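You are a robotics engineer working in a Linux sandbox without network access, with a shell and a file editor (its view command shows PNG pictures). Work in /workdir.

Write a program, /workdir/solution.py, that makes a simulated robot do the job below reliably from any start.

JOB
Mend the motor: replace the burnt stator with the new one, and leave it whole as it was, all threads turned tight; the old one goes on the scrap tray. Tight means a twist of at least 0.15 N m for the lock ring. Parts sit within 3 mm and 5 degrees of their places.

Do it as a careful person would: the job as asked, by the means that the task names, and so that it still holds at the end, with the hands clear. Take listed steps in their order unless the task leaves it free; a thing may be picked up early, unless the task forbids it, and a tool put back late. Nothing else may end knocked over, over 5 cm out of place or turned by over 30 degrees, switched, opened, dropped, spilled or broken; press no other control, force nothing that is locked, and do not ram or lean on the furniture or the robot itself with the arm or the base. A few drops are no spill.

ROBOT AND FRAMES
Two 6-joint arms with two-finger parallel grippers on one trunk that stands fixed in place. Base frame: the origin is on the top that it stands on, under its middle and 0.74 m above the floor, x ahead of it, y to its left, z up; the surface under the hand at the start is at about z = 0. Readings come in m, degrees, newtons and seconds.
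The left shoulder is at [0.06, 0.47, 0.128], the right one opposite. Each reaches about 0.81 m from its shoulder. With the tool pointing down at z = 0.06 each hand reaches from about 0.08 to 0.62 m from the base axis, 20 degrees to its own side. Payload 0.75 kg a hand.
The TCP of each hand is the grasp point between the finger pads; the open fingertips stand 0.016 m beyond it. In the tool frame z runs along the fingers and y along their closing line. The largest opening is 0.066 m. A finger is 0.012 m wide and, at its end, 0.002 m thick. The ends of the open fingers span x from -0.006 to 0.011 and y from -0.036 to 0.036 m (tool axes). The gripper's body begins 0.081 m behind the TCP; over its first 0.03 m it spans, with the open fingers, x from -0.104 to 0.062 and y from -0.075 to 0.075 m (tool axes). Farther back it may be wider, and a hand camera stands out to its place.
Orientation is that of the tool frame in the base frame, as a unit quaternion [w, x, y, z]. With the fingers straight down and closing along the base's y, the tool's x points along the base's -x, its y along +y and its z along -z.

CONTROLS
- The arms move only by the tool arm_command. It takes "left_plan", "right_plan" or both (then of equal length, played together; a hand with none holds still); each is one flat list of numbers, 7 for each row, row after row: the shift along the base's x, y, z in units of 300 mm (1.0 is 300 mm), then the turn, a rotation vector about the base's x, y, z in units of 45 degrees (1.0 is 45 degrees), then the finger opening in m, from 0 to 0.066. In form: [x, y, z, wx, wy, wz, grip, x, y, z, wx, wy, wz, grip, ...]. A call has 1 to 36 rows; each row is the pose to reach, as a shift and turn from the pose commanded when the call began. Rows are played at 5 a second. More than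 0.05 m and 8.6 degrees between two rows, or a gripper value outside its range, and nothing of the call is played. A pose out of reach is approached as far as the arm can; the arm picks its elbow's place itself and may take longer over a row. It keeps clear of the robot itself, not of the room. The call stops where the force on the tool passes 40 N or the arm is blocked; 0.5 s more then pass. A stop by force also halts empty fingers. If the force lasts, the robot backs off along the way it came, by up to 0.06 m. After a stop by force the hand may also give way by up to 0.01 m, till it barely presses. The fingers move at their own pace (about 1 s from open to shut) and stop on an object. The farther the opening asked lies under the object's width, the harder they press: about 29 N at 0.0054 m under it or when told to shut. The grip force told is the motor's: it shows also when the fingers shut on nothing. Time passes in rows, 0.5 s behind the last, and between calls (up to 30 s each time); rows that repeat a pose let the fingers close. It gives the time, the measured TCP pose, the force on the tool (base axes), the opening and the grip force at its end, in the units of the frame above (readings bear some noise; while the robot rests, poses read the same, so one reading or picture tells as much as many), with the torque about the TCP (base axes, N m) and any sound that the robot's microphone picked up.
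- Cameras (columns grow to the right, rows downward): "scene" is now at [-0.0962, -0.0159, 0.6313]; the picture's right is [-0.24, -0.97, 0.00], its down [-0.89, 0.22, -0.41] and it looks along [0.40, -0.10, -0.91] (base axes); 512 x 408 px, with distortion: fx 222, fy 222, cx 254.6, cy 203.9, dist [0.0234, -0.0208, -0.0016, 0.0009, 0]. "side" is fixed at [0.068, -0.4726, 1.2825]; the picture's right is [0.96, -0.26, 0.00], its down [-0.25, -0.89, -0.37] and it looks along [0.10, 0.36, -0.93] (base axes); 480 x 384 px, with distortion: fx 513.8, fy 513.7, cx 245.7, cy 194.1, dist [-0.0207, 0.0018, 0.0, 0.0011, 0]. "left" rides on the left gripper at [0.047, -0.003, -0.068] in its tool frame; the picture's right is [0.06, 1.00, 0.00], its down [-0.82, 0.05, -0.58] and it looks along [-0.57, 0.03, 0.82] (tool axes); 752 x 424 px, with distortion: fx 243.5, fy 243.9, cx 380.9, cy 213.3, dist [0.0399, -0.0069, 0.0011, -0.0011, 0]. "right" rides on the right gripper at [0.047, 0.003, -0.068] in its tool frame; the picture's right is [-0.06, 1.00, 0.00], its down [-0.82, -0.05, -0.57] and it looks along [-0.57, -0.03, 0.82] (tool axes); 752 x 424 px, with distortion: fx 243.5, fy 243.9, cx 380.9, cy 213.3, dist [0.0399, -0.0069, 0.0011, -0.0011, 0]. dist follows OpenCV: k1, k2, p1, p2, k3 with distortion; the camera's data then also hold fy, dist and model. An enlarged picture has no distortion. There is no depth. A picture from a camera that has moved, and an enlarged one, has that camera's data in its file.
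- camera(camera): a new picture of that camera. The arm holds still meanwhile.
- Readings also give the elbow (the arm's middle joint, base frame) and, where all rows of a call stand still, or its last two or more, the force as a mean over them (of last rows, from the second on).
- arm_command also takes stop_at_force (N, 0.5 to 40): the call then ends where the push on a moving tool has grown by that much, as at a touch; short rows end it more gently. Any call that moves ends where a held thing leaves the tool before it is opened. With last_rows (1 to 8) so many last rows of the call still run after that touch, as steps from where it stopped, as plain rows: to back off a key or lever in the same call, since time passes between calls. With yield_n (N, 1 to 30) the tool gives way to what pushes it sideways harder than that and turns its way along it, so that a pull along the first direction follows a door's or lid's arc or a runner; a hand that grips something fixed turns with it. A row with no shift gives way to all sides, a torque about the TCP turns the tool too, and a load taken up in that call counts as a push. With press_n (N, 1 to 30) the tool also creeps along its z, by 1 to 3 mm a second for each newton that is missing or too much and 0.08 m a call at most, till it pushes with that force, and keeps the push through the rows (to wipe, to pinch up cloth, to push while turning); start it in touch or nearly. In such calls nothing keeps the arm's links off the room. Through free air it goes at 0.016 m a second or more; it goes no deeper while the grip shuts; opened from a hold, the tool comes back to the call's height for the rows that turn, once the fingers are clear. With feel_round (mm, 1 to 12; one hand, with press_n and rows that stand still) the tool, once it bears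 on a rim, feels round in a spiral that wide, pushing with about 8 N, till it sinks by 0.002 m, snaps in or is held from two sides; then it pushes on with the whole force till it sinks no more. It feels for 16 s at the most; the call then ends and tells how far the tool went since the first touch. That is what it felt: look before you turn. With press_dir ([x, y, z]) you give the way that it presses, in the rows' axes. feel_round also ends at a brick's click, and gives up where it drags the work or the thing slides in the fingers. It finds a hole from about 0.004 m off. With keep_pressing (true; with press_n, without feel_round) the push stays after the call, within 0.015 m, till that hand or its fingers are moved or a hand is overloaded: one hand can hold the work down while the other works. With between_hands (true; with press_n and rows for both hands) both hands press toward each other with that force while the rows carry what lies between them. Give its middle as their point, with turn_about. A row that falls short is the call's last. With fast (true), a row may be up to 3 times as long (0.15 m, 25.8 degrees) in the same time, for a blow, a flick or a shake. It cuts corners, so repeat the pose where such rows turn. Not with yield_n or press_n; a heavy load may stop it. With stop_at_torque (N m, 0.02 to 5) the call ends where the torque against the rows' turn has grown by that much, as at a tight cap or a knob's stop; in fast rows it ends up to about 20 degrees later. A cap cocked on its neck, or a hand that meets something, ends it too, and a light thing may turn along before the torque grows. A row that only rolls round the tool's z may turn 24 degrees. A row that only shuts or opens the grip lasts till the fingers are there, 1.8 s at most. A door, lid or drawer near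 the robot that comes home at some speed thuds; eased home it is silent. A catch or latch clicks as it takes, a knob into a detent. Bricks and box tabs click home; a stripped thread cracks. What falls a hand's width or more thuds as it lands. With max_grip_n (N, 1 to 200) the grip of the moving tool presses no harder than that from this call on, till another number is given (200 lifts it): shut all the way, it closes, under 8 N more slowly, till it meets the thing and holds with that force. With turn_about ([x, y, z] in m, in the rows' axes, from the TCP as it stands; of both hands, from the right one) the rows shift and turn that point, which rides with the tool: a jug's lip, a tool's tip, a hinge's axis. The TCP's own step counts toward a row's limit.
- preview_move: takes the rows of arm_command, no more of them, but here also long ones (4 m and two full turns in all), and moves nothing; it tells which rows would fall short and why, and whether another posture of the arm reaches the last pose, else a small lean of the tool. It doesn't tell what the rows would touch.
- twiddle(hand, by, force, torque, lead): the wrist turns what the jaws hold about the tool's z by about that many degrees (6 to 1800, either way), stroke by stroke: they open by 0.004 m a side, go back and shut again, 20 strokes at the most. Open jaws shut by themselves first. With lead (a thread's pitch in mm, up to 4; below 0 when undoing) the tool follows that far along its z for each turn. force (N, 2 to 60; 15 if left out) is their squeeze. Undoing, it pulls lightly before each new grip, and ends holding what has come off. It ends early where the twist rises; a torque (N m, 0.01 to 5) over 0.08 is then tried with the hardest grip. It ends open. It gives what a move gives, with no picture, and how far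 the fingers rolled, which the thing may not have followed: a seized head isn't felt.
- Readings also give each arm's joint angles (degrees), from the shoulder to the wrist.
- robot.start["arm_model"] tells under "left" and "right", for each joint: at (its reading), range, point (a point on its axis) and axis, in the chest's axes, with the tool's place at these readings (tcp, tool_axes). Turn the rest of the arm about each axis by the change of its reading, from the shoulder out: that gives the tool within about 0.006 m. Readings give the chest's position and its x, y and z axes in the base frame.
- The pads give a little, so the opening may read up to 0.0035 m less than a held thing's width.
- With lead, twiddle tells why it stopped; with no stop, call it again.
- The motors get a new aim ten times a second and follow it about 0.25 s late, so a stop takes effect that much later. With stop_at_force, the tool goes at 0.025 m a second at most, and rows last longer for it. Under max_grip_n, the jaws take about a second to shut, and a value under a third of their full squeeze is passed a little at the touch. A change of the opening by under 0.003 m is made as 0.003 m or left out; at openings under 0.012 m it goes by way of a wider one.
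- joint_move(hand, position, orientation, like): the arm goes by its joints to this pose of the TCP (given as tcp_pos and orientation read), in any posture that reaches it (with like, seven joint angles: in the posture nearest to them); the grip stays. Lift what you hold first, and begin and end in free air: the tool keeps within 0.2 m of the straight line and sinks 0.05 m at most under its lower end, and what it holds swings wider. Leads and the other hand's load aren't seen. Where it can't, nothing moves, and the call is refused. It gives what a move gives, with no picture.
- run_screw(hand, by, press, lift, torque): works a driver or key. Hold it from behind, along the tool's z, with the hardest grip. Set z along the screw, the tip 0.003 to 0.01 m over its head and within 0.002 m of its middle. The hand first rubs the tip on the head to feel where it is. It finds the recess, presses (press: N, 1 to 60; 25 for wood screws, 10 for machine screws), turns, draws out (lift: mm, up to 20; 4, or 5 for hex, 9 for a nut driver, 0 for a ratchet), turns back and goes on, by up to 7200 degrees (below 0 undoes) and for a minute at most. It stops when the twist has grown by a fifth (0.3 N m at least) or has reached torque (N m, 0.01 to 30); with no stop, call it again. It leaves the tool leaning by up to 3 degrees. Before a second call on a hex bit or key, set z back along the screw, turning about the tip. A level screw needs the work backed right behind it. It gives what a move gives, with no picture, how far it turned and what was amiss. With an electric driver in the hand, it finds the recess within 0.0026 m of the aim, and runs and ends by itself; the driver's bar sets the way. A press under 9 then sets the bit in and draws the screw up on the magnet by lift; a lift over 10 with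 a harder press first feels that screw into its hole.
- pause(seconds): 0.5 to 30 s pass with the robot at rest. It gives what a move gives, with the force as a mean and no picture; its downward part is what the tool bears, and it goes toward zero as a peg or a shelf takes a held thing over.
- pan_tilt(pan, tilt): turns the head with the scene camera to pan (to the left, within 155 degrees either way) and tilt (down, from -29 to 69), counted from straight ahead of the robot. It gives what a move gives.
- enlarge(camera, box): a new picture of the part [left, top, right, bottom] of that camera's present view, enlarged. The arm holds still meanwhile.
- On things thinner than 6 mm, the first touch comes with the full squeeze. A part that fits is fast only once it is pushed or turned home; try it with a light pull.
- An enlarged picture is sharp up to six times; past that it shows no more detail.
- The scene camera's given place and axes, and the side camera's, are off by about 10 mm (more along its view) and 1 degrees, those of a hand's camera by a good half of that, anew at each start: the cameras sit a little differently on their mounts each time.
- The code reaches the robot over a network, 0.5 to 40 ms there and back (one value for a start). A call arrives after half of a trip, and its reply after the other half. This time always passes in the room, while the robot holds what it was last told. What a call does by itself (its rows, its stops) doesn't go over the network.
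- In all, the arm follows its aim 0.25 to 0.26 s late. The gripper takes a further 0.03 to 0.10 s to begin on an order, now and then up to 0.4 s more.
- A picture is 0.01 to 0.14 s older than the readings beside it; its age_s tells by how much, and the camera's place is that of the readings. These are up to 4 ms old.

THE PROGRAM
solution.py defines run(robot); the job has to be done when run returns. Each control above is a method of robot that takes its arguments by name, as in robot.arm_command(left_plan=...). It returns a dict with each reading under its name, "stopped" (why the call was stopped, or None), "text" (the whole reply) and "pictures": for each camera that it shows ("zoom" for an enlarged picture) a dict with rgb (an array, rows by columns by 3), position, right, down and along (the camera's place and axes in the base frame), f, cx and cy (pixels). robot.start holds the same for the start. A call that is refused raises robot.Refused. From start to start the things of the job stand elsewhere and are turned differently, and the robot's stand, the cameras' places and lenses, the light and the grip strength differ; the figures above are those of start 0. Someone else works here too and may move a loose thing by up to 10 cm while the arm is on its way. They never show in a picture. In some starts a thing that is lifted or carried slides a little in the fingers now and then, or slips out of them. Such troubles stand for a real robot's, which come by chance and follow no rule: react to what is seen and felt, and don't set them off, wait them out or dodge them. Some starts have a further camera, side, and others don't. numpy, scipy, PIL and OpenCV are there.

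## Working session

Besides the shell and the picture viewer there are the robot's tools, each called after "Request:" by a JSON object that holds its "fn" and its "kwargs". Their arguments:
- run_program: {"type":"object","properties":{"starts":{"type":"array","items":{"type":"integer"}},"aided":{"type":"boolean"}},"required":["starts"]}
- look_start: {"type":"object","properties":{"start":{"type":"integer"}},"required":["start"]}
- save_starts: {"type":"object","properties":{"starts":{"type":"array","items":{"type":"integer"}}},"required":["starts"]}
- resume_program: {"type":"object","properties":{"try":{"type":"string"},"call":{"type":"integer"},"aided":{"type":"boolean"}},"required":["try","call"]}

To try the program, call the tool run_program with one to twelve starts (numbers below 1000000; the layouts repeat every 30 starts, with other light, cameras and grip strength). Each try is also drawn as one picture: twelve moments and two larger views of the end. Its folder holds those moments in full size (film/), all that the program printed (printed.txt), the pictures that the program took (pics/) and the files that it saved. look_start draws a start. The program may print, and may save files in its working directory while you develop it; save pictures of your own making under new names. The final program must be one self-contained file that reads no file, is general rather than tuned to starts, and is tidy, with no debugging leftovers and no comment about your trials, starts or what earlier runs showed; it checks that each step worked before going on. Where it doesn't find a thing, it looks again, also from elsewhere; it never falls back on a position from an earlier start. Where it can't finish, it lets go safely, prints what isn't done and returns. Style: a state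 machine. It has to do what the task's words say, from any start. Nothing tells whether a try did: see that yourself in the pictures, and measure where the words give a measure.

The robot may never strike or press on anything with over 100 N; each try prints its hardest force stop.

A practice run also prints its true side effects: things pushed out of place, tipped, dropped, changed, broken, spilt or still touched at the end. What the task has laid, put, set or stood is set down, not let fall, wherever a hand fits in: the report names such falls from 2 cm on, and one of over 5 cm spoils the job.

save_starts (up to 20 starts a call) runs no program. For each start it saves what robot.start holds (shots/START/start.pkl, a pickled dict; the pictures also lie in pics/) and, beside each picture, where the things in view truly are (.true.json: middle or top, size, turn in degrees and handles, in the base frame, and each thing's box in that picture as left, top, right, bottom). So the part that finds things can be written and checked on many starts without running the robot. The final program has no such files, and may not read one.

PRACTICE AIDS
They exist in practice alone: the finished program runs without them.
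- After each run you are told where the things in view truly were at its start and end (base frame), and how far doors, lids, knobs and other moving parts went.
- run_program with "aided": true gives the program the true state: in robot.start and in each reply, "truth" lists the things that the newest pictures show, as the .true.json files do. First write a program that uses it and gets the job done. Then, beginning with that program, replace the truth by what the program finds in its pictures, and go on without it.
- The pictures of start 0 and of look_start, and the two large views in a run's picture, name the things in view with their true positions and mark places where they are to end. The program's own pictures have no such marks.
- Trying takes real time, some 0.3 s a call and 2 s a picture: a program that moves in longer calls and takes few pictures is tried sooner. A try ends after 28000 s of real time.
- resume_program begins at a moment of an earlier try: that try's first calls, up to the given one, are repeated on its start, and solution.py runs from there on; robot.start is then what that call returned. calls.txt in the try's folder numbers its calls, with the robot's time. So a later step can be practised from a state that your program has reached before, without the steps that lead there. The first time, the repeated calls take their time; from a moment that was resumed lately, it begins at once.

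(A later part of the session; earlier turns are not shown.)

```bash
cd /workdir && cat src/g_things.py src/h_room.py
```

```text
# ---------------------------------------------------------------- the things, each in its own frame with z up

TUBE_TOP = 0.0873
SLANT, ACROSS = 25, 60      # degrees between hand and part from which a grasp is a makeshift, and one of a lying part
CORNERS = 0.0723 * np.array([(1, 1), (-1, 1), (-1, -1), (1, -1)])


def cuboid(half, low, high):
    return np.array([(x, y, z) for x in (-half, half) for y in (-half, half) for z in (low, high)])


def square(eye, half, low, high, colour):
    """The silhouette of a flat square box."""
    edges = Edges()
    for k in range(4):
        out, across = toward(90 * k), 0.87 * half * toward(90 * k + 90)
        side_shows = eye @ out > half + 0.1 * eye[2] * (low > 0)
        middle = half * out + EZ * (low if side_shows else high)
        edges += line(middle - across, middle + across, EZ if side_shows else -out, colour, 20)
    return edges


class Thing:
    """Something to be found in pictures and kept clear of."""

    name = ""
    period = 0              # degrees of turn after which its edges look the same; 0 if it is round
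    mark = ("", 0.0, 0.0)   # colour, radius and height of the patch that it is searched by
    vivid = 0.06            # by how much that patch stands out, at the least
    sure = 0.6              # the share of agreeing edges that ends a search of the table without a second round
    detail = ()             # points round what is worth enlarging
    solids = ()             # what hides other things from a camera
    wires = ()              # lines of points, each with its radius, that do so too
    bulk = ()               # upright cylinders (x, y, radius, low, high) that the hands keep clear of

    def __init__(self):
        self.pose = None

    @property
    def place(self):
        return self.pose[:3, 3]

    @property
    def yaw(self):
        return 0.0 if self.pose is None else heading(self.pose[:3, 0])

    def stances(self):
        """Poses about its origin to fit it from: as it is believed to stand, at each turn that looks different."""
        stance = np.eye(4) if self.pose is None else frame(self.pose[:3, :3])
        return [turn(EZ, yaw) @ stance for yaw in np.arange(-self.period / 2, self.period / 2 + 1, 9)[:10]]

    def edges(self, eye):
        raise NotImplementedError

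    def model(self, eye):
        edges = self.edges(eye)
        return edges[~behind(eye, edges.points, self.solids)]


class Stand(Thing):
    name, period, mark, detail = "thrust stand", 90, ("blue", 0.086, 0.01), cuboid(0.11, 0, 0.06)
    solids = [(0, 0, 0.0235, 0.052, 0.054), (0, 0, 0.015, 0.055, 0.059), (0, 0, 0.0055, 0.059, 0.085)]
    wires = [([(x, y, 0.017), (x, y, 0.021)], 0.009) for x, y in CORNERS]
    bulk = [(0, 0, 0.092, 0, 0.016), (0, 0, 0.065, 0, 0.05), (0, 0, 0.025, 0, 0.06), (0, 0, 0.007, 0, TUBE_TOP),
            *[(x, y, 0.02, 0, 0.025) for x, y in CORNERS]]

    def edges(self, eye):
        edges = square(eye, 0.086, 0.0035, 0.0115, "blue")
        for corner in CORNERS:
            edges += outline(eye, 0.008, 0.013, 0.0242, "yellow", 24, corner)
        edges += outline(eye, 0.0248, 0.051, 0.055, "-blue", 48)
        return edges + circle(0.0029, 0.0863, "dark", 16)


class ScrapTray(Thing):
    name, period, mark, detail = "scrap tray", 90, ("red", 0.06, 0.014), cuboid(0.09, 0, 0.03)
    vivid, floor = 0.5, 0.004
    solids = [((x, y, 0), (x + dx, y + dy, 0.027))
              for x, y, dx, dy in ((-0.059, -0.059, 0.118, 0.003), (-0.059, 0.056, 0.118, 0.003),
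                                   (-0.059, -0.059, 0.003, 0.118), (0.056, -0.059, 0.003, 0.118))]
    bulk = [(0, 0, 0.055, 0, floor)] + [(*(0.058 * toward(side) + along * toward(side + 90))[:2], 0.007, 0, 0.028)
                                        for side in range(0, 360, 90) for along in np.arange(-0.058, 0.05, 0.0145)]

    def edges(self, eye):
        return square(eye, 0.06, 0.0, 0.028, "red")


class SparesTray(Thing):
    name, floor = "spares tray", 0.004
    bulk = [(0, 0, 0.055, 0, floor)] + [(*0.063 * toward(way)[:2], 0.013, 0, 0.013) for way in range(0, 360, 20)]


class Leaflet(Thing):
    """A stiff sheet that leans back from its origin, the middle of its foot."""

    name, half_width, length, up = "leaflet", 0.21, 0.297, np.array([0.454, 0.0, 0.891])
    bulk = [(depth, y, 0.02, 0, min(0.27, 0.02 + 2 * depth))
            for y in np.linspace(-0.21, 0.21, 17) for depth in np.arange(0.005, 0.19, 0.02)]

    @classmethod
    def border(cls, beyond):
        """Points on a line that runs at some distance round the sheet."""
        half, shares = (cls.half_width + beyond) * EY, np.linspace(0, 1, 20)[:, None]
        foot, top = -beyond * (EX if beyond > 0 else cls.up), (cls.length + beyond) * cls.up
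        corners = [foot - half, foot + half, top + half, top - half]
        return np.concatenate([a + shares * (b - a) for a, b in zip(corners, np.roll(corners, 1, 0))])


class Grasp(typing.NamedTuple):
    """A way to take a part: the hand's yaw and tilt to it, the fingertips' height on it, and its width there."""

    side: float
    tilt: float
    height: float
    width: float

    def tool(self, pose):
        """The tool's pose for a part that stands or lies at a pose."""
        past_axis = shift(0, 0, 0.005 * (abs(self.tilt) > ACROSS))
        return pose @ hand_pose(self.height * EZ, self.side, self.tilt) @ past_axis


class Part(Thing):
    """A part of the motor. Its origin is the middle of its underside."""

    seat = 0.0              # height of its origin on the stand
    entry = TUBE_TOP        # the height from which down the stand guides it
    lift = 0.045            # how far it has to be raised from its seat to be taken away
    push = 6.0              # the most force that it needs to go home (N)
    snaps = False           # whether it is heard going home
    grip, width = 0.0, 0.0  # height of the fingertips on it, and its width there
    sides = range(0, 360, 15)       # the hand's yaws from which it is taken
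    tilts = (0, 10, 15, 20)
    belly, repose = 0.0, 90         # when it lies on its side: the height at which it is taken, and its axis' lean
    lying_tilts, stoop = (85, 75, 65), 35   # the hand's angles to its axis then, and the hand's lean to stand it up
    proof = 0.6             # the share of its edges that has to agree with a pose that it may have fallen into
    sure = 0.77
    repeat = 15             # degrees of turn after which it fits the stand as before
    pattern = None          # colour, radii and height of the pattern that tells its turn

    def __init__(self):
        super().__init__()
        self.home_yaw, self.missed = 0.0, []    # its turn on the stand; tool poses at which taking it has failed

    @property
    def top(self):
        return max(solid[4] for solid in self.bulk)

    @property
    def lies(self):
        return lean(self.pose) > 50

    def grasp(self, side, tilt=0):
        height = self.belly if abs(tilt) > ACROSS else self.grip + 0.003 * (abs(tilt) > SLANT)
        return Grasp(side, tilt, height, self.width)

    def grasps(self):
        """The grasps that are fit to work with."""
        return [self.grasp(side, tilt) for tilt in self.tilts for side in self.sides]

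    def lying_grasps(self):
        return [self.grasp(side, sign * tilt) for tilt in self.lying_tilts for side, sign in ((270, 1), (90, -1))]

    def makeshifts(self):
        """The grasps that serve only to fetch it from an awkward place, or to stand it up."""
        if self.lies:
            return self.lying_grasps()
        return [self.grasp(side, tilt) for tilt in (28, -28, 35, -35) for side in range(0, 360, 30)]

    def hold(self, side, tilt):
        """Its pose in the tool's frame when it is taken so; if it lay, once it is stood up."""
        return inv(self.grasp(side, np.clip(tilt, -self.stoop, self.stoop)).tool(np.eye(4)))

    def tumbles(self):
        """Poses to fit it from after a fall, about the point under its colour patch."""
        _, radius, height = self.mark
        return [turn(EZ, self.yaw)] + [shift(0, 0, radius) @ turn(EZ, yaw) @ turn(EX, tip) @ shift(0, 0, -height)
                                       for tip, step in ((35, 45), (self.repose, 20)) for yaw in range(0, 360, step)]


class Guard(Part):
    name, period, mark = "wire guard", 90, ("yellow", 0.012, 0.137)
    seat, entry, lift, push, snaps = 0.012, 0.0242, 0.125, 33.0, True
    grip, width, sides, repeat = 0.128, 0.024, (45, 135, 225, 315), 90
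    detail = np.concatenate([cuboid(0.012, 0.125, 0.146), *[cuboid(0.01, -0.02, 0.03) + (x, y, 0) for x, y in CORNERS]])
    solids = [(0, 0, 0.016, 0.12, 0.124), (0, 0, 0.011, 0.126, 0.144)]
    hoops = ((0.1021, 0.0769), (0.1021, 0.0989), (0.07, 0.121), (0.04, 0.121))
    wires = ([([radius * toward(way) + z * EZ for way in range(0, 361, 15)], 0.0013) for radius, z in hoops]
             + [([radius * toward(way) + z * EZ for radius, z in ((0, 0.121), (0.08, 0.121), (0.102, 0.099))], 0.0013)
                for way in range(0, 360, 45)]
             + [([(x, y, 0), (x, y, 0.077)], 0.0025) for x, y in CORNERS] + [([0.131 * EZ, 0.139 * EZ], 0.013)])
    bulk = [(0, 0, 0.104, 0.075, 0.123), (0, 0, 0.016, 0.119, 0.146), *[(x, y, 0.003, 0, 0.1) for x, y in CORNERS]]

    def tumbles(self):
        knob = shift(0, 0, self.mark[2])
        return [knob @ turn(toward(way), tip) @ turn(EZ, yaw) @ inv(knob)
                for tip in (8, 18) for way in range(0, 360, 45) for yaw in range(0, self.period, 10)]

    def edges(self, eye):
        edges = outline(eye, 0.012, 0.1248, 0.1453, "yellow", 48, bevel=0.001)
        for radius, z in self.hoops:
            edges += wire(circle(radius, z, "wire", 48), 0.0013)
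        for k in range(8):
            out, across = toward(45 * k), toward(45 * k + 90)
            edges += wire(line(0.02 * out + 0.121 * EZ, 0.08 * out + 0.121 * EZ, across, "wire", 10), 0.0013)
            if k % 2:
                edges += wire(line(0.1022 * out + 0.006 * EZ, 0.1022 * out + 0.07 * EZ, across, "wire", 20), 0.0025)
        return edges


class Rotor(Part):
    name, mark, detail = "rotor", ("teal", 0.0188, 0.018), cuboid(0.025, -0.005, 0.055)
    seat, entry, push, snaps = 0.06, 0.0797, 33.0, True
    grip, width, sides, tilts, repeat = 0.0445, 0.018, (90, 270), (0, -8, 8), 180
    belly, repose, lying_tilts, stoop = 0.051, 111, (73,), 55
    pattern = ("orange", np.linspace(0.025, 0.08, 12), 0.039)
    solids = [(0, 0, 0.0175, 0.001, 0.028), (0, 0, 0.008, 0.03, 0.052),
              ((-0.087, -0.009, 0.036), (0.087, 0.009, 0.042))]
    bulk = [(0, 0, 0.019, 0, 0.044), (0, 0, 0.01, 0, 0.054),
            *[(x, 0, 0.011, 0.034, 0.044) for x in np.arange(-0.08, 0.081, 0.016)]]

    def makeshifts(self):
        by_bell = [Grasp(side + roll, sign * tilt, 0.014, 0.0376)
                   for side, sign in ((270, 1), (90, -1)) for roll in (0, -20, 20) for tilt in (72, 85, 98, 111)]
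        return super().makeshifts() + (by_bell if self.lies else [])

    def edges(self, eye):
        shoulder = 0.0302 if np.hypot(*eye[:2]) > 1.5 * eye[2] else 0.0292
        return (outline(eye, 0.0188, 0.0, shoulder, "teal", 64, bevel=0.001)
                + outline(eye, 0.009, 0.043, 0.0534, "any", 32, bevel=0.001))


class Ring(Part):
    name, mark, detail = "lock ring", ("yellow", 0.012, 0.006), cuboid(0.02, -0.005, 0.015)
    seat, lift, push = 0.0772, 0.03, 4.0
    grip, width, tilts, belly, proof = 0.002, 0.024, (0,), 0.0044, 0.74
    thread_start, pitch = 0.0801, 0.001
    solids = [(0, 0, 0.0108, 0.0005, 0.008)]
    bulk = [(0, 0, 0.012, 0, 0.009)]

    def edges(self, eye):
        return outline(eye, 0.0119, 0.0, 0.0088, "yellow", 56) + circle(0.0061, 0.0088, "any", 24)


class NewStator(Part):
    name, mark, detail = "new stator", ("coil", 0.0153, 0.01), cuboid(0.024, -0.005, 0.02)
    seat = 0.0622
    grip, width, repeat, belly, sure = 0.005, 0.0305, 30, 0.0075, 0.65
    pattern = ("copper", np.linspace(0.0105, 0.0125, 4), 0.0142)
    solids = [(0, 0, 0.0135, 0.002, 0.0125)]
    bulk = [(0, 0, 0.016, 0, 0.015)]

    def edges(self, eye):
        face = 0.015 * (eye[2] > 0.0075)
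        return (outline(eye, 0.0153, 0.0017, 0.0133, "green", 72)
                + circle(0.00835, face, "green", 36) + circle(0.0063, face, "any", 24))


class OldStator(NewStator):
    name, mark, pattern, proof, sure = "burnt stator", ("dark", 0.0153, 0.008), None, 0.8, 0.8

    def edges(self, eye):
        return outline(eye, 0.0153, 0.0017, 0.0133, "dark", 72)


# ---------------------------------------------------------------- finding things in pictures

def hidden_by(poses, stencil):
    """A test of which points lie in the stencil, or behind some things at their poses; all in a camera's frame."""
    for thing, T in poses.items():
        for points, radius in thing.wires:
            stencil.stroke(apply(T, points), radius)

    def hidden(points):
        flat = points.reshape(-1, 3)
        out = stencil(flat)
        for thing, T in poses.items():
            out |= behind(inv(T)[:3, 3], apply(inv(T), flat), thing.solids)
        return out.reshape(points.shape[:-1])

    return hidden


def sweep(view, camera, thing, centre, span, covered=None):
    """Places on the level of centre, within span of it, where a picture shows the thing's colour patch; best first."""
    colour, radius, height = thing.mark
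    image = np.maximum(view.map(colour), np.median(view.map(colour)))
    step = np.clip(radius / 3, 0.004, 0.012)
    grid = np.stack(np.meshgrid(*[np.arange(-s, s + 1e-6, step) for s in span], [height], indexing="ij"), -1)[:, :, 0]
    means = []
    for spots in (circle(0.45 * radius, 0, "", 7) + circle(0.8 * radius, 0, "", 13), circle(1.65 * radius, 0, "", 16)):
        points = apply(inv(camera), (centre + grid)[:, :, None] + spots.points)
        pixels = view.project(points)
        valid = view.inside(pixels) & (points[..., 2] > 0.02) & (True if covered is None else ~covered(points))
        means.append(((view.sample(image, pixels) * valid).sum(2) / np.maximum(valid.sum(2), 1), valid.mean(2)))
    score = (means[0][0] - means[1][0]) * np.minimum(1, 2 * np.minimum(means[0][1], means[1][1])) ** 2
    peaks = (score == ndimage.maximum_filter(score, int(2 * radius / step) + 1)) & (score > thing.vivid)
    return (centre + grid[peaks] - height * EZ)[np.argsort(-score[peaks])]


def align(views, camera, thing, place, stances, slack, covered=None):
    """The best fit of a thing that is near a place in about one of some stances."""
    distance = np.linalg.norm(place - camera[:3, 3])
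    reach = 1000 * np.clip(0.3 * thing.mark[1], 0.005, 0.009) / distance
    tries = []
    for stance in stances:
        guess = inv(camera) @ shift(*place) @ stance
        for scale in (0.94, 1.0, 1.06):
            scaled = shift(*((scale - 1) * apply(guess, thing.mark[2] * EZ))) @ guess
            pose, score = best_shift(views[-1], thing.model, scaled, 0.7 * thing.mark[1] / distance, covered)
< truncated lines 313-326 >
...1, period).sum(0), len(radii) / 2)
    if folded.max() - folded.min() < 0.04:
        return None
    weight = np.maximum(folded - (0.65 * folded.max() + 0.35 * folded.min()), 0)
    return np.angle((weight * np.exp(2j * np.pi * (np.arange(period) + 0.5) / period)).sum()) * period / (2 * np.pi)


def survey_maps(view, camera, known):
    """Which pixels show marks or edges, not plain surface, and which show the known solids."""
    colours = cv2.GaussianBlur(view.rgb, (0, 0), 1.0)
    contrast = cv2.morphologyEx(colours, cv2.MORPH_GRADIENT, np.ones((3, 3), np.uint8)).max(2)
    busy = (contrast / (colours.mean(2) + 25) > 0.075).astype(np.float32)
    masked = np.zeros_like(busy)
    for x, y, radius, low, high in known:
        rims = np.concatenate([circle(radius + 0.02, z, "", 16, (x, y)).points for z in (low, high + 0.005)])
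        cv2.fillConvexPoly(masked, cv2.convexHull(view.project(apply(inv(camera), rims)).astype(np.int32)), 1)
    return busy * (1 - masked), masked


def table_outline(view, camera, known):
    """Where the plain table ends, along rays that fan out from under the camera."""
    ways = np.array([toward(way) for way in range(-80, 81)])
    points = camera[:3, 3] * (1, 1, 0) + ways[:, None] * np.arange(0.25, 0.95, 0.004)[:, None]
    met = view.sample(survey_maps(view, camera, known)[0], view.project(apply(inv(camera), points))) > 0.5
    met[:, -1] = True
    return points[np.arange(len(ways)), ndimage.median_filter(met.argmax(1), 5)]


def find_leaflet(view, camera, known):
    """The pose at which the leaflet's sheet best covers a printed area with plain surroundings, and how well."""
    busy, masked = survey_maps(view, camera, known)
    printed = cv2.morphologyEx(busy, cv2.MORPH_CLOSE, cv2.getStructuringElement(cv2.MORPH_ELLIPSE, (21, 21)))
    printed = cv2.GaussianBlur(cv2.morphologyEx(printed, cv2.MORPH_OPEN, np.ones((7, 7), np.uint8)), (0, 0), 2)
    places = np.stack(np.meshgrid(np.arange(0.25, 0.65, 0.01), np.arange(-0.3, 0.3, 0.01), [0]), -1).reshape(-1, 1, 3)
    best = (0.0, None)
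    for yaw in range(-24, 25, 3):
        means = []
        for beyond in (-0.02, 0.02):
            pixels = view.project(apply(inv(camera), places + apply(turn(EZ, yaw), Leaflet.border(beyond))))
            shows = (1 - view.sample(masked, pixels)) * view.inside(pixels)
            means.append((view.sample(printed, pixels) * shows).sum(1) / (shows.sum(1) + 3))
        score = means[0] - means[1]
        if score.max() > best[0]:
            best = (score.max(), shift(*places[score.argmax(), 0]) @ turn(EZ, yaw))
    return best


# ---------------------------------------------------------------- room to move; solids are rows (x, y, radius, low, high)

MARGIN = 0.03
SPARE = 0.014       # by how much the fingers open wider than a part
TRUNK = np.array([(0.0, 0.0, 0.055, 0.0, 0.02), (0.0, 0.0, 0.04, 0.0, 0.7)])
TABLE = np.array([(0.0, 0.0, 2.0, -0.1, 0.0)])


def placed(bulk, T):
    solids = np.array(bulk, float)
    foot = apply(T, solids[:, [0, 1, 3]])
    return np.c_[foot[:, :2], solids[:, 2], foot[:, 2], foot[:, 2] + solids[:, 4] - solids[:, 3]]


def hand_bulk(opening):
    """The fingers, the body, the camera and the wrist, in the tool's frame."""
    fingers = [(x, side * (opening / 2 + 0.001 + min(0.45 * back, 0.025)), TIP[2] - back)
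               for back in (0, 0.012, 0.025, 0.04, 0.06, 0.08) for side in (-1, 1)
               for x in (0.006 + 0.19 * back, -0.001 - 0.36 * back)]
    body = [(x, y, -0.081) for x in np.linspace(-0.104, 0.062, 7) for y in np.linspace(-0.075, 0.075, 7)]
    camera = [(x, y, -0.055) for x in (0.03, 0.07) for y in (-0.022, 0.022)]
    wrist = [(x, y, z) for x in (-0.04, 0.04) for y in (-0.04, 0.04) for z in (-0.14, -0.2)]
    return np.array([(x, y, 0.002, z, z + 0.05) for x, y, z in fingers + body + camera + wrist])


def gaps(movers, solids):
    """For each mover and solid: the gap sideways, and how far the mover is above and below the solid."""
    a, b = movers[:, None], solids[None]
    return (np.hypot(a[..., 0] - b[..., 0], a[..., 1] - b[..., 1]) - a[..., 2] - b[..., 2],
            a[..., 3] - b[..., 4], b[..., 3] - a[..., 4])


def clearance(movers, solids):
    return float(np.max(gaps(movers, solids), 0).min(initial=1.0))


def rise(movers, solids):
    """By how much movers have to be raised to pass over the solids."""
    beside, above, _ = gaps(movers, solids)
    return float(np.where(beside < MARGIN, MARGIN - above, 0).max(initial=0.0))


def nearby(solids, place, distance):
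    return solids[np.hypot(*(solids[:, :2] - place[:2]).T) - solids[:, 2] < distance]


def upright(T):
    return shift(*T[:3, 3]) @ turn(EZ, heading(T[:3, 0]))


def levelled(T):
    """The pose of a lying part, rolled about its axis till its x axis is level."""
    across = unit(np.cross(EZ, T[:3, 2]))
    return frame(np.column_stack([across, np.cross(T[:3, 2], across), T[:3, 2]]), T[:3, 3])


def alike(a, b):
    """Whether two poses of the tool put the fingers in about the same places."""
    return (np.linalg.norm(apply(a, TIP) - apply(b, TIP)) < 0.012
            and abs(a[:3, 1] @ b[:3, 1]) > 0.94 and a[:3, 2] @ b[:3, 2] > 0.96)


class Room:
    """Where things are believed to be, and the choices of grasps, places and ways that follow from it."""

    def __init__(self, shoulders):
        self.stand, self.scrap, self.spares, self.leaflet = Stand(), ScrapTray(), SparesTray(), Leaflet()
        self.guard, self.rotor, self.ring, self.old, self.new = Guard(), Rotor(), Ring(), OldStator(), NewStator()
        self.parts = [self.guard, self.rotor, self.ring, self.old, self.new]
        self.bases = np.array([(x, y, 0.1, 0, 0.17) for x, y, _ in shoulders])
        self.table = np.zeros((0, 3))       # the outline of the free table
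        self.shunned = []                   # places where putting something by has failed

    def things(self, *without):
        return [thing for thing in [self.stand, self.scrap, self.spares, self.leaflet, *self.parts]
                if thing.pose is not None and thing not in without]

    def walls(self):
        """What is too high to pass over: the robot's trunk, and the wall right behind the leaflet."""
        back = 0.6 if self.leaflet.pose is None else self.leaflet.place[0] + 0.2
        return np.vstack([TRUNK, (back + 10, 0, 10, 0, 2)])

    def groups(self, *without, robot=True):
        return [placed(thing.bulk, thing.pose) for thing in self.things(*without)] + [self.walls(), self.bases] * robot

    def obstacles(self, *without, robot=True):
        return np.concatenate([np.zeros((0, 5))] + self.groups(*without, robot=robot))

    def seat(self, part, turns=0):
        return self.stand.pose @ shift(0, 0, part.seat) @ turn(EZ, part.home_yaw + turns * part.repeat)

    def on_stand(self, part):
        if part.pose is None:
            return False
        off = part.place - self.stand.place
        return np.hypot(*off[:2]) < 0.006 and part.seat - 0.008 < off[2] < part.entry - 0.002

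    def move_stand(self, pose):
        """Notes a new pose of the stand, and of all that is on it."""
        for part in list(filter(self.on_stand, self.parts)):
            part.pose = pose @ inv(self.stand.pose) @ part.pose
        self.stand.pose = pose

    def strain(self, arm, part, tool, groups, width=0.0):
        """How awkward it is to work on a part with the tool at a pose: little reach, little room, much roll."""
        hand = placed(hand_bulk(max(width, part.width) + SPARE), tool)
        reach = min(arm.reach(tool), arm.reach(raised(tool, part.lift)))
        room = [clearance(hand, nearby(solids, tool[:3, 3], 0.2)) for solids in groups]
        return (np.exp(-np.maximum([reach] + room, -0.1) / 0.01).sum() + 0.03 * (arm.roll(tool) / 90) ** 2
                + np.interp(lean(tool @ DOWN), (0, 38, 180), (0, 0.038, 20)))

    def best_seat(self, arm, part, hold):
        """The strain of the best turn at which to mount a part that is held so, and the part's pose then."""
        groups = self.groups(self.stand, *self.parts)
        seats = [self.seat(part, turns) for turns in range(360 // part.repeat)]
        return best((self.strain(arm, part, seat @ inv(hold), groups) + 0.02 * (turns > 0), seat)
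                    for turns, seat in enumerate(seats))

    def best_drop(self, arm, part, hold):
        """The strain of the best turn at which to lay a part that is held so on the scrap tray, and its pose then."""
        groups = self.groups(part)
        poses = [shift(*self.scrap.place + self.scrap.floor * EZ) @ turn(EZ, yaw) for yaw in range(0, 360, 15)]
        return best((self.strain(arm, part, pose @ inv(hold), groups), pose) for pose in poses)

    def best_grasp(self, arm, part, then=None):
        """The strain of the best grasp for a part where it is, and that grasp; then: what is to be done with it."""
        groups = self.groups(part)
        if self.on_stand(part):
            groups = self.groups(self.stand, *filter(self.on_stand, self.parts))
        later = {way: then(arm, part, part.hold(way.side, way.tilt))[0] if then else 0.0 for way in part.grasps()}
        if not self.on_stand(part):
            detours = {way: min(later.values()) + (2 if way.width > part.width else 1) for way in part.makeshifts()}
            later = detours if part.lies else detours | later
        return best((self.strain(arm, part, way.tool(part.pose), groups, way.width) + cost
                     + 3 * sum(alike(way.tool(part.pose), tool) for tool in part.missed), way)
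                    for way, cost in later.items())

    def best_arm(self, arms, part, then=None):
        """The arm that takes a part with more ease and then does something with it, or else puts it by."""
        def strain(arm):
            cost, way = self.best_grasp(arm, part, then)
            return cost if then else cost + self.parking(arm, part, part.hold(way.side, way.tilt))[0]

        return min(arms, key=strain)

    def reserved(self, *without):
        """The room that a hand will need over the trays and over the parts that are put by."""
        spots = [(self.scrap.place, 0.01)] + [(part.place, part.grip) for part in self.parts
                                              if part not in without and not self.on_stand(part)]
        return np.array([solid for (x, y, _), height in spots
                         for solid in ((x, y, 0.045, 0, 0.3), (x, y, 0.105, height + 0.09, 0.3))])

    def parking(self, arm, part, hold, stance=np.eye(4)):
        """The strain of putting by a part that is held so at the roomiest place on the table, and its pose then."""
        solids, kept, hand = self.obstacles(part), self.reserved(part), hand_bulk(part.width + SPARE)
        footprint = max(np.hypot(x, y) + radius for x, y, radius, low, _ in part.bulk if low == 0)
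        side, slanted, choices = yaw_of(stance @ inv(hold)), lean(DOWN @ hold) > SLANT, []
        regrasps = part.lying_grasps() if lean(stance) > 50 else [part.grasp(other) for other in part.sides]

        def leeway(tool):
            return min(clearance(placed(hand, tool), near), arm.reach(tool) + 0.015, arm.reach(raised(tool, 0.05)) + 0.015)

        for way in -np.sign(arm.chain.shoulder[1]) * np.arange(-24, 76, 3):
            for radius in np.arange(0.24, 0.52, 0.02):
                place = arm.chain.shoulder * (1, 1, 0) + radius * toward(way)
                near = nearby(solids, place, 0.2)
                edge = cv2.pointPolygonTest(self.table[:, :2].astype(np.float32), place[:2].tolist(), True) - footprint
                if min(edge, clearance(placed(part.bulk[:1], shift(*place)), near)) < 0:
                    continue
                rolls = []
                for roll in (0, -30, 30, -60, 60, -90, 90):
                    pose = shift(*place) @ turn(EZ, way + roll - side) @ stance
                    room = min(edge, clearance(placed(part.bulk, pose), np.concatenate([near, kept])),
                               leeway(pose @ inv(hold)))
                    if room > 0.002 and slanted:
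                        room = min(room, max(leeway(other.tool(pose)) for other in regrasps))
                    if room > 0.002:
                        rolls.append((2 * np.exp(-room / 0.015) + 0.0005 * abs(roll)
                                      + sum(np.linalg.norm(place - other) < 0.07 for other in self.shunned)
                                      + 0.2 * np.linalg.norm(place - self.stand.place), pose))
                choices += sorted(rolls, key=lambda choice: choice[0])[:1]
        distinct, start = [], raised(part.pose, 0.02) @ inv(hold)
        for cost, pose in sorted(choices, key=lambda choice: choice[0]):
            if len(distinct) < 8 and all(np.linalg.norm((pose - other)[:3, 3]) > 0.05 for _, other in distinct):
                distinct.append((cost + self.way(arm, start, raised(pose, MARGIN) @ inv(hold), part, hold)[0], pose))
        return best(distinct + [(np.inf, None)])

    def way(self, arm, start, goal, part, hold):
        """The strain and the poses of a way for the hand, and a part that it may hold, over and round everything."""
        foot, hand = arm.chain.shoulder * (1, 1, 0), hand_bulk(part.width if part else OPEN)
        solids = np.concatenate([self.obstacles(part, robot=False), self.bases, TABLE])
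        shares = np.linspace(0, 1, len(arm.line(start, goal, 0.02)) + 1)
        (first, way0), (last, way1) = ((np.hypot(*(T[:3, 3] - foot)[:2]), heading(T[:3, 3] - foot)) for T in (start, goal))
        routes = [((0, 1), (first, last), (way0, way1))]
        if len(shares) > 8:
            routes += [((0, 0.25, 0.75, 1), (first, radius, radius, last),
                        (way0, way0 + cut * (way1 - way0), way1 - cut * (way1 - way0), way1))
                       for radius in np.arange(0.25, 0.47, 0.03) for cut in (0, 0.25)]
        plans, straight = [], arm.between(start, goal, shares)
        for knots, radii, ways in routes:
            poses = [frame(T[:3, :3], foot + radius * toward(way) + T[2, 3] * EZ)
                     for T, radius, way in zip(straight, np.interp(shares, knots, radii), np.interp(shares, knots, ways))]
            heights, crowding = [], 0.0
            for T in poses:
                movers = np.concatenate([placed(hand, T)] + ([placed(part.bulk, T @ hold)] if part else []))
                heights.append(T[2, 3] + rise(movers, nearby(solids, T[:3, 3], 0.22)))
                crowding = max(crowding, 0.02 - clearance(movers, self.walls()))
            heights = ndimage.maximum_filter1d(heights, 3)
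            heights = np.minimum(np.maximum.accumulate(heights), np.maximum.accumulate(heights[::-1])[::-1])
            poses = [raised(T, height - T[2, 3]) for T, height in zip(poses, heights)]
            short = max(0.0, 0.005 - min(arm.reach(T) for T in poses))
            plans.append((heights.max() + heights.mean() + 0.2 * np.abs(np.diff(radii)).sum() + 30 * (short + crowding), poses))
        return best(plans)
```

```bash
cd /workdir && cat dv.py && cat t_x.py && cat harness.py && cat dev.sh build.sh
```

```text
import json, pickle, glob, sys, os
import numpy as np, cv2
np.set_printoptions(precision=4, suppress=True, linewidth=170)
for f in sorted(glob.glob('/workdir/src/*.py')):
    exec(compile(open(f).read(),f,'exec'))
from montage import montage
def loadpic(path):
    d=json.load(open(path[:-4]+'.json')); d['rgb']=cv2.imread(path)[...,::-1].copy(); return d
def loadview(path): return View(loadpic(path))
def quatT(p,q): return frame(Rotation.from_quat([q[1],q[2],q[3],q[0]]).as_matrix(),p)
def bgr(v): return np.ascontiguousarray(v.rgb[...,::-1]).astype(np.uint8)
def crop(v,box,k=4,grid=10):
    x0,y0,x1,y1=box; im=cv2.resize(bgr(v)[y0:y1,x0:x1],None,fx=k,fy=k,interpolation=cv2.INTER_CUBIC)
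    for x in range(-(-x0//grid)*grid,x1,grid): cv2.putText(im,str(x),(int((x-x0+.5)*k),10),0,0.3,(0,0,255)); cv2.line(im,(int((x-x0+.5)*k),0),(int((x-x0+.5)*k),5),(0,0,255))
    for y in range(-(-y0//grid)*grid,y1,grid): cv2.putText(im,str(y),(6,int((y-y0+.5)*k)),0,0.3,(0,0,255)); cv2.line(im,(0,int((y-y0+.5)*k)),(5,int((y-y0+.5)*k)),(0,0,255))
    return im
def overlay(view, edges, T, im=None, k=1, col=(255,0,255), covered=None):
    if im is None: im=cv2.resize(bgr(view),None,fx=k,fy=k,interpolation=cv2.INTER_CUBIC)
    edges=in_sight(view,edges,T,covered)
    if len(edges):
        for p in view.project(apply(T,edges.points)):
            cv2.circle(im,tuple(int(round(((x+.5)*k-.5)*8)) for x in p),10,col,-1,cv2.LINE_AA,3)
    return im
from scipy.optimize import least_squares
def bundle(obs, make, p0, free, rounds=(5,3,3), verbose=True):
    """obs: list of dict(views,T,cov); make(p)->model(eye)."""
    p=dict(p0)
    for reach in rounds:
        data=[]
        for o in obs:
            eye=inv(o['T'])[:3,3]; mk=o.get('make',make)
            e=mk(p)(eye); e.idx=np.arange(len(e))
            for v in o['views']:
                part=in_sight(v,e,o['T'],o.get('cov'))
                if len(part)==0: continue
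                at,n,cl=find_edges(v,part,o['T'],max(2.5,reach*.001*v.focal[0]))
                data.append((o,eye,v,part.idx,at,n,cl,len(e),part.colour))
        def res(pp,Ts):
            out=[]
            for o,eye,v,idx,at,n,cl,N,_ in data:
                e=o.get('make',make)(pp)(eye)
                if len(e)!=N: out.append(None); continue
                out.append(((v.project(apply(Ts[id(o)],e.points[idx]))-at)*n).sum(1))
            return out
        Ts={id(o):o['T'] for o in obs}
        r0=res(p,Ts); off=np.cumsum([0]+[len(r) for r in r0]); J=np.zeros((off[-1],len(free)+6*len(obs)))
        for k,name in enumerate(free):
            pp=dict(p); pp[name]+=1e-7
            for i,r in enumerate(res(pp,Ts)):
                if r is not None: J[off[i]:off[i+1],k]=(r-r0[i])/1e-7
        oi={id(o):i for i,o in enumerate(obs)}
        for k in range(6):
            for i,r in enumerate(res(p,{a:nudge(T,1e-6*np.eye(6)[k]) for a,T in Ts.items()})):
                J[off[i]:off[i+1],len(free)+6*oi[id(data[i][0])]+k]=(r-r0[i])/1e-6
        r=np.concatenate(r0); cl=np.concatenate([d[6] for d in data]); x=np.zeros(J.shape[1])
        reg=np.r_[np.full(len(free),1/.003**2),np.concatenate([1/np.array(o.get('sig',[.02]*3+[.1]*3))**2 for o in obs])]
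        for s in (3,2,1.2,.8,.8):
            w=cl/(1+((r+J@x)/s)**2)**2
            H=J.T@(J*w[:,None])+np.diag(reg); x=-np.linalg.solve(H,J.T@(w*r))
        for k,name in enumerate(free): p[name]+=x[k]
        for i,o in enumerate(obs): o['T']=nudge(o['T'],x[len(free)+6*i:][:6])
    sd=np.sqrt(np.diag(np.linalg.inv(H))); rr=r+J@x; names=np.concatenate([d[8] for d in data])
    if verbose:
        print({n:f'{p[n]*1000:.2f}+-{sd[k]*1000:.2f}' for k,n in enumerate(free)})
        print({str(n):(round(float(((np.abs(rr)<1.5)&(cl>.3))[names==n].mean()),2),round(float(np.median(np.abs(rr[names==n]))),2)) for n in np.unique(names)})
    return p
def loadlog(run):
    L=pickle.load(open(run+'/log.pkl','rb')); fs=[f for f in sorted(glob.glob(run+'/pics/*.png')) if '/000_' not in f]
    assert len(fs)==len(L),(len(fs),len(L))
    for l,f in zip(L,fs): l['view']=loadview(f); l['file']=f
    return L
def loadrec(run):
    L=pickle.load(open(run+'/rec.pkl','rb'))
    for l in L:
        vs=[]
        for d in l['views']:
            v=View.__new__(View); v.__dict__=dict(d); v.rgb=d['rgb'].astype(np.float32); v.height,v.width=v.rgb.shape[:2]; v.maps={}; vs.append(v)
        l['views']=vs
    return L
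class _U(pickle.Unpickler):
    def persistent_load(s,p): return None if p=='robot' else globals()[p]
Chain.length=.606
def loadjob(run,tag='*'): return _U(open(sorted(glob.glob(f'{run}/job_{tag}*.pkl'))[0],'rb')).load()[0]
def truth(i): return {t['name']:t for t in json.load(open(f'shots/{i%30}/pics/000_scene.true.json'))['things'] if 'centre' in t}
def recs(run):
    L=pickle.load(open(run+'/rec.pkl','rb')); fs=[f for f in sorted(glob.glob(run+'/pics/*.png'),key=lambda f:int(f.split('/')[-1].split('_')[0])) if '/000_' not in f]
    cs=[(int(l.split()[0]),l.split()[3]) for l in open(run+'/calls.txt') if l[0].isdigit() and l.split()[3] in ('camera','enlarge')]
    cs=cs[-len(fs):]
    for l in L:
        k=max(i for i,(c,_) in enumerate(cs) if c<=l['call']); j=k
        while cs[j][1]!='camera': j-=1
        l['files']=[fs[j]]+([fs[k]] if k>j else [])
    return L
def roomof(l):
    room=Room([np.array([.06,.47,.128]),np.array([.06,-.47,.128])])
    for t in [room.stand,room.scrap,room.spares,room.leaflet]+room.parts: t.pose=l['room'].get(type(t).__name__)
    return room
def showfit(view,model,T,covered,im=None):
    e=in_sight(view,model(inv(T)[:3,3]),T,covered); im=bgr(view) if im is None else im
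    if not len(e): return im
    at,n,cl=find_edges(view,e,T,2.5); p=view.project(apply(T,e.points)); ok=(cl>.3)&(abs(((p-at)*n).sum(1))<1.5)
    for q,o in zip(p,ok): cv2.circle(im,tuple(int(round(x*8)) for x in q),10,(0,255,0) if o else (255,0,255),-1,cv2.LINE_AA,3)
    return im
from t_bench import *
job=loadjob('runs/047_start66','167_'); r=job.room; p=r.rotor; arm=job.right
for q in r.parts: q.missed=[]
_,g=r.best_grasp(arm,p); hold=inv(g.tool(p.pose))@p.pose
solids,kept,hand=r.obstacles(p),r.reserved(p),hand_bulk(p.width+SPARE)
im=np.full((800,800,3),255,np.uint8); P=lambda q:(int(400-(q[1]+.3)*1000),int(750-q[0]*1000))
for s in solids[solids[:,2]<1]: cv2.circle(im,P(s),int(s[2]*1000),(150,150,150),1)
cv2.polylines(im,[np.array([P(q) for q in r.table])],True,(255,0,0))
for L in (111,95):
  stance=shift(0,0,.029)@turn(EX,L); side=yaw_of(stance@inv(hold)); out=[]
  for way in np.arange(-24,76,3):
    for radius in np.arange(.24,.52,.02):
        place=arm.chain.shoulder*(1,1,0)+radius*toward(way); near=nearby(solids,place,.2)
        edge=cv2.pointPolygonTest(r.table[:,:2].astype(np.float32),place[:2].tolist(),True)-.019
        for roll in range(-150,151,30):
            pose=shift(*place)@turn(EZ,way+roll-side)@stance; rest=shift(*place)@turn(EZ,way+roll-side)@shift(0,0,.029)@turn(EX,111)
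            lw=lambda t:(clearance(placed(hand,t),near),min(arm.reach(t),arm.reach(raised(t,.05)))+.015)
            v=[edge,clearance(placed(p.bulk,pose),np.concatenate([near,kept])),*lw(pose@inv(hold)),*max((lw(o.tool(rest)) for o in p.lying_grasps()),key=min)]
            out.append((min(v),place[:2].round(2),roll,np.round(v,3)))
  out.sort(key=lambda o:-o[0]); print(L)
  for o in out[:6]: print(*o[1:]); cv2.circle(im,P(o[1]),4,(0,0,255) if L>100 else (0,160,0),-1)
cv2.imwrite('v/a.png',im)


# ================= development harness
import pickle, io, time, glob, os, traceback
np.set_printoptions(precision=4, suppress=True, linewidth=200)
_print=print
def print(*a,**k):
    with open('log.txt','a') as f: _print(*a,**k,file=f)
    if a and str(a[0]).startswith(('Trying','Not done','!')) and not str(a[0]).endswith(': drop.'): _print(*[str(x)[:150] for x in a],**k)
H=dict(robot=None,calls=0,truth={},fits=[])
class Counting:
    def __init__(s,robot): s.r=robot; s.start=robot.start; s.Refused=robot.Refused
    def __getattr__(s,name):
        def f(**kw):
            H['calls']+=1; r=getattr(s.r,name)(**kw)
            if isinstance(r.get('truth'),list):
                for t in r['truth']:
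                    if 'centre' in t: H['truth'][t['name']]=t
            if 'time' in r: H['t']=r['time']
            for l in r.get('text','').split('\n'):
                if l.startswith(('heard','stopped')) or 'out of reach' in l: print(f"      [{H['calls']}] {l[:200]} {r.get('heard')!r}")
            return r
        return f
class Pk(pickle.Pickler):
    def persistent_id(s,o):
        if o is H['robot']: return 'robot'
        if isinstance(o,type) and globals().get(o.__name__) is o: return o.__name__
class Unpk(pickle.Unpickler):
    def persistent_load(s,p): return H['robot'] if p=='robot' else globals()[p]
def keep(job,tag):
    tr=job.trouble; job.trouble=None
    Pk(open(f"job_{H['calls']}_{tag}.pkl",'wb')).dump((job,tr and (str(tr),getattr(tr,'thing',None)))); job.trouble=tr
def mm(v): return (np.asarray(v)*1000).round(1)
def brief(a):
    T=a.pose(); s=f"{a.name[0]} tip={mm(a.tip())} roll={a.roll(T):.0f} lean={np.degrees(rotvec(turn(EZ,-yaw_of(T))@T@inv(DOWN)))[:2].round(1)} F={a.force} w={a.opening}"
    if a.held: s+=f' part={mm(a.held.place)} lean {lean(a.held.pose):.1f} yaw {a.held.yaw:.1f}'
    return s
def spy(cls,name,after,before=None):
    orig=getattr(cls,name)
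    def f(*a,**k):
        pre=before(*a,**k) if before else None
        H['fits']=[] if cls is Sight and (name!='hold' or len(a)<3) else H['fits']
        r=orig(*a,**k); s=after(pre,r,*a,**k)
        if s: print(f"  [{H['calls']}] {name}: {s}")
        return r
    setattr(cls,name,f)
_refine=refine
def refine(views,model,*a,**k):
    f=_refine(views,model,*a,**k); H['fits'].append(f); f.of=type(getattr(model,'__self__',None)).__name__; H['views']=views; return f
def shares(): return f"{max([f.share() for f in H['fits'][-3:]],default=0):.2f}/{len(H['fits'])} shown {H['fits'][-1].shown if H['fits'] else 0:.2f}"
REC=[]
def rec(tag,eye,thing,pre):
    if H.get('record') and 'views' in H:
        REC.append(dict(tag=tag,call=H['calls'],hand=eye.name,thing=type(thing).__name__,pre=pre,pose=thing.pose,cam=eye.camera(),tic=getattr(eye,'tool_in_camera',None),opening=getattr(eye,'opening',0),
            room={type(t).__name__:t.pose for t in H['job'].room.things()}))
        pickle.dump(REC,open('rec.pkl','wb'))
def ty():
    T=H['truth']; r=H['job'].room
    return f" <true {wrap(T['new stator']['yaw']-T['thrust stand']['yaw'],30):.0f} bel {wrap(r.new.yaw-r.stand.yaw,30):.0f}>" if 'new stator' in T and 'thrust stand' in T and r.new.pose is not None and H['job'].step.name in('FIT_STATOR','TIGHTEN') else ''
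def th(t): return f'{t.name} '+('-' if t.pose is None else f'{mm(t.place)} yaw {t.yaw:.1f}')+ty()
def cp(t): return None if t.pose is None else t.pose.copy()
def mv(p,t): return '' if p is None else f'moved {mm(t.place-p[:3,3])}'
spy(Sight,'search',lambda p,r,s,eye,v,t,*a,**k:(rec('search',eye,t,p),f'{eye.name} {bool(r)} {shares()} {th(t)} {mv(p,t)}')[1],lambda s,eye,v,t,*a,**k:cp(t))
spy(Sight,'locate',lambda p,r,s,a,t,*x:(rec('locate',a,t,p),f'{r} {shares()} {th(t)} {mv(p,t)}')[1],lambda s,a,t,*x:cp(t))
spy(Sight,'fingers',lambda p,r,s,a:f'{a.name} {r.share():.2f} {mm(difference(r.pose,p)[:3])}',lambda s,a:a.tool_in_camera)
spy(Sight,'stand',lambda p,r,s,a,*x:(rec('stand',a,s.room.stand,p),f"{[f for f in H['fits'] if f.of=='Stand'][-1].share():.2f}/{len(H['fits'])} corr {mm(difference(a.pose(),p)[:3])} {np.degrees(difference(a.pose(),p)[3:]).round(1)} {th(s.room.stand)}")[1],lambda s,a,*x:a.pose())
spy(Sight,'hold',lambda p,r,s,a,*x:None if x and len(x[0])<2 and H['fits'][-1].share()>.7 else (rec('hold',a,a.held,p),f"{H['fits'][-1].share():.2f} {mm(difference(a.hold,p)[:3])} {np.degrees(difference(a.hold,p)[3:]).round(1)} {brief(a)}")[1],lambda s,a,*x:a.hold)
spy(Worker,'fly',lambda p,r,s,a,g:f'miss {mm(a.miss(g)[:3])} '+brief(a))
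spy(Worker,'grip',lambda p,r,s,a,part,g:f'{g.side:.0f} tilt {g.tilt} w {g.width} hold {mm(apply(a.hold,part.grip*EZ)-TIP)} '+brief(a))
spy(Worker,'release',lambda p,r,s,a,h:p,lambda s,a,h:brief(a))
def trace(a): H['trace'].append(f"{a.held.place[2]*1000:.1f}:{a.force[2]:.0f}" if a.held else '')
_play=Arm.play
def play(a,*x,**k):
    r=_play(a,*x,**k)
    if H.get('mode')=='feel' and a.held: H['trace'].append(f"{a.held.place[2]*1000:.1f}:{a.force[2]:.0f}")
    if H.get('mode')=='settle': H['trace'].append(f"\n       miss {mm(a.miss(*H['target'])[:3])} lag {np.degrees(a.aim-a.joints).round(2)} moved {np.degrees(a.joints-a.before).round(2)} slack {np.degrees(a.slack).round(2)} F={a.force}")
    if H.get('mode')=='enter' and a.held: e=mm(a.held.place-H['job'].room.stand.place-a.held.entry*EZ); H['trace'].append(f"({e[0]},{e[1]},{e[2]}){a.force[2]:.0f}")
    return r
Arm.play=play
def begin(m):
    def f(*a,**k): H['mode']=m; H['trace']=[]
    return f
def end(p,r,*a,**k): H['mode']=None; return f'{r} '+' '.join(H['trace'])
def bs(a,target,point=TIP,**k): H['mode']='settle'; H['target']=(target,point); H['trace']=[f'miss {mm(a.miss(target,point)[:3])}']
def es(p,r,a,*x,**k):
    H['mode']=None; m=a.miss(*H['target'])
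    return None if r or np.linalg.norm(m[:3])<(H.get('settle') or .003) else ' '.join(H['trace'])
spy(Arm,'settle',es,bs)
spy(Arm,'feel',end,begin('feel')); spy(Worker,'enter',end,begin('enter'))
_twist=Worker.twist
def twist(s,a,start,angles,l):
    r=_twist(s,a,start,angles,l); print(f"{angles[-1]:.0f}:{a.torque[2]:.2f}/{r*1000:.1f}",end=' '); return r
Worker.twist=twist
def run(robot):
    R=H['robot']=Counting(robot); H['record']=True
    if RESUME:
        job,tr=Unpk(open(glob.glob(f'/workdir/runs/{RESUME[0]}/job_{RESUME[1]}_*.pkl')[0],'rb')).load(); H['calls']=RESUME[1]
        for a in job.arms: a.snapped=False; a.__dict__.setdefault('span',a.held.width if a.held else 0)
        for p in job.room.parts: p.__dict__.setdefault('missed',[])
        if tr: job.trouble=Lost(tr[1]) if tr[1] else Trouble(tr[0])
    else: job=Job(R)
    H['job']=job; t0=time.time()
    if 'custom' in globals(): return custom(job)
    while job.state is not State.END and job.state.name!=STOP and job.attempts<MAXTRY and H['calls']<2500:
        print(f"== {job.state.name} call {H['calls']} t={H.get('t')} real {time.time()-t0:.0f}s cpu {time.process_time():.0f}s"); job.advance(); keep(job,job.state.name)
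    print(f"!== {job.state.name} call {H['calls']} t={H.get('t')} real {time.time()-t0:.0f}s cpu {time.process_time():.0f}s")
    for t in job.room.things(): print('  believed',th(t))
#!/bin/bash
# usage: dev.sh STOP MAXTRY [RUN CALL] [extra files]
cd /workdir; R=None; [ -n "$3" ] && [ "$3" != "-" ] && R="('$3',$4)"
(cat src/*.py harness.py "${@:5}"; echo "STOP='$1'; MAXTRY=$2; RESUME=$R") > solution.py; python3 -m py_compile solution.py
#!/bin/bash
cd /workdir; cat src/*.py "$@" > solution.py; python3 -m py_compile solution.py
```

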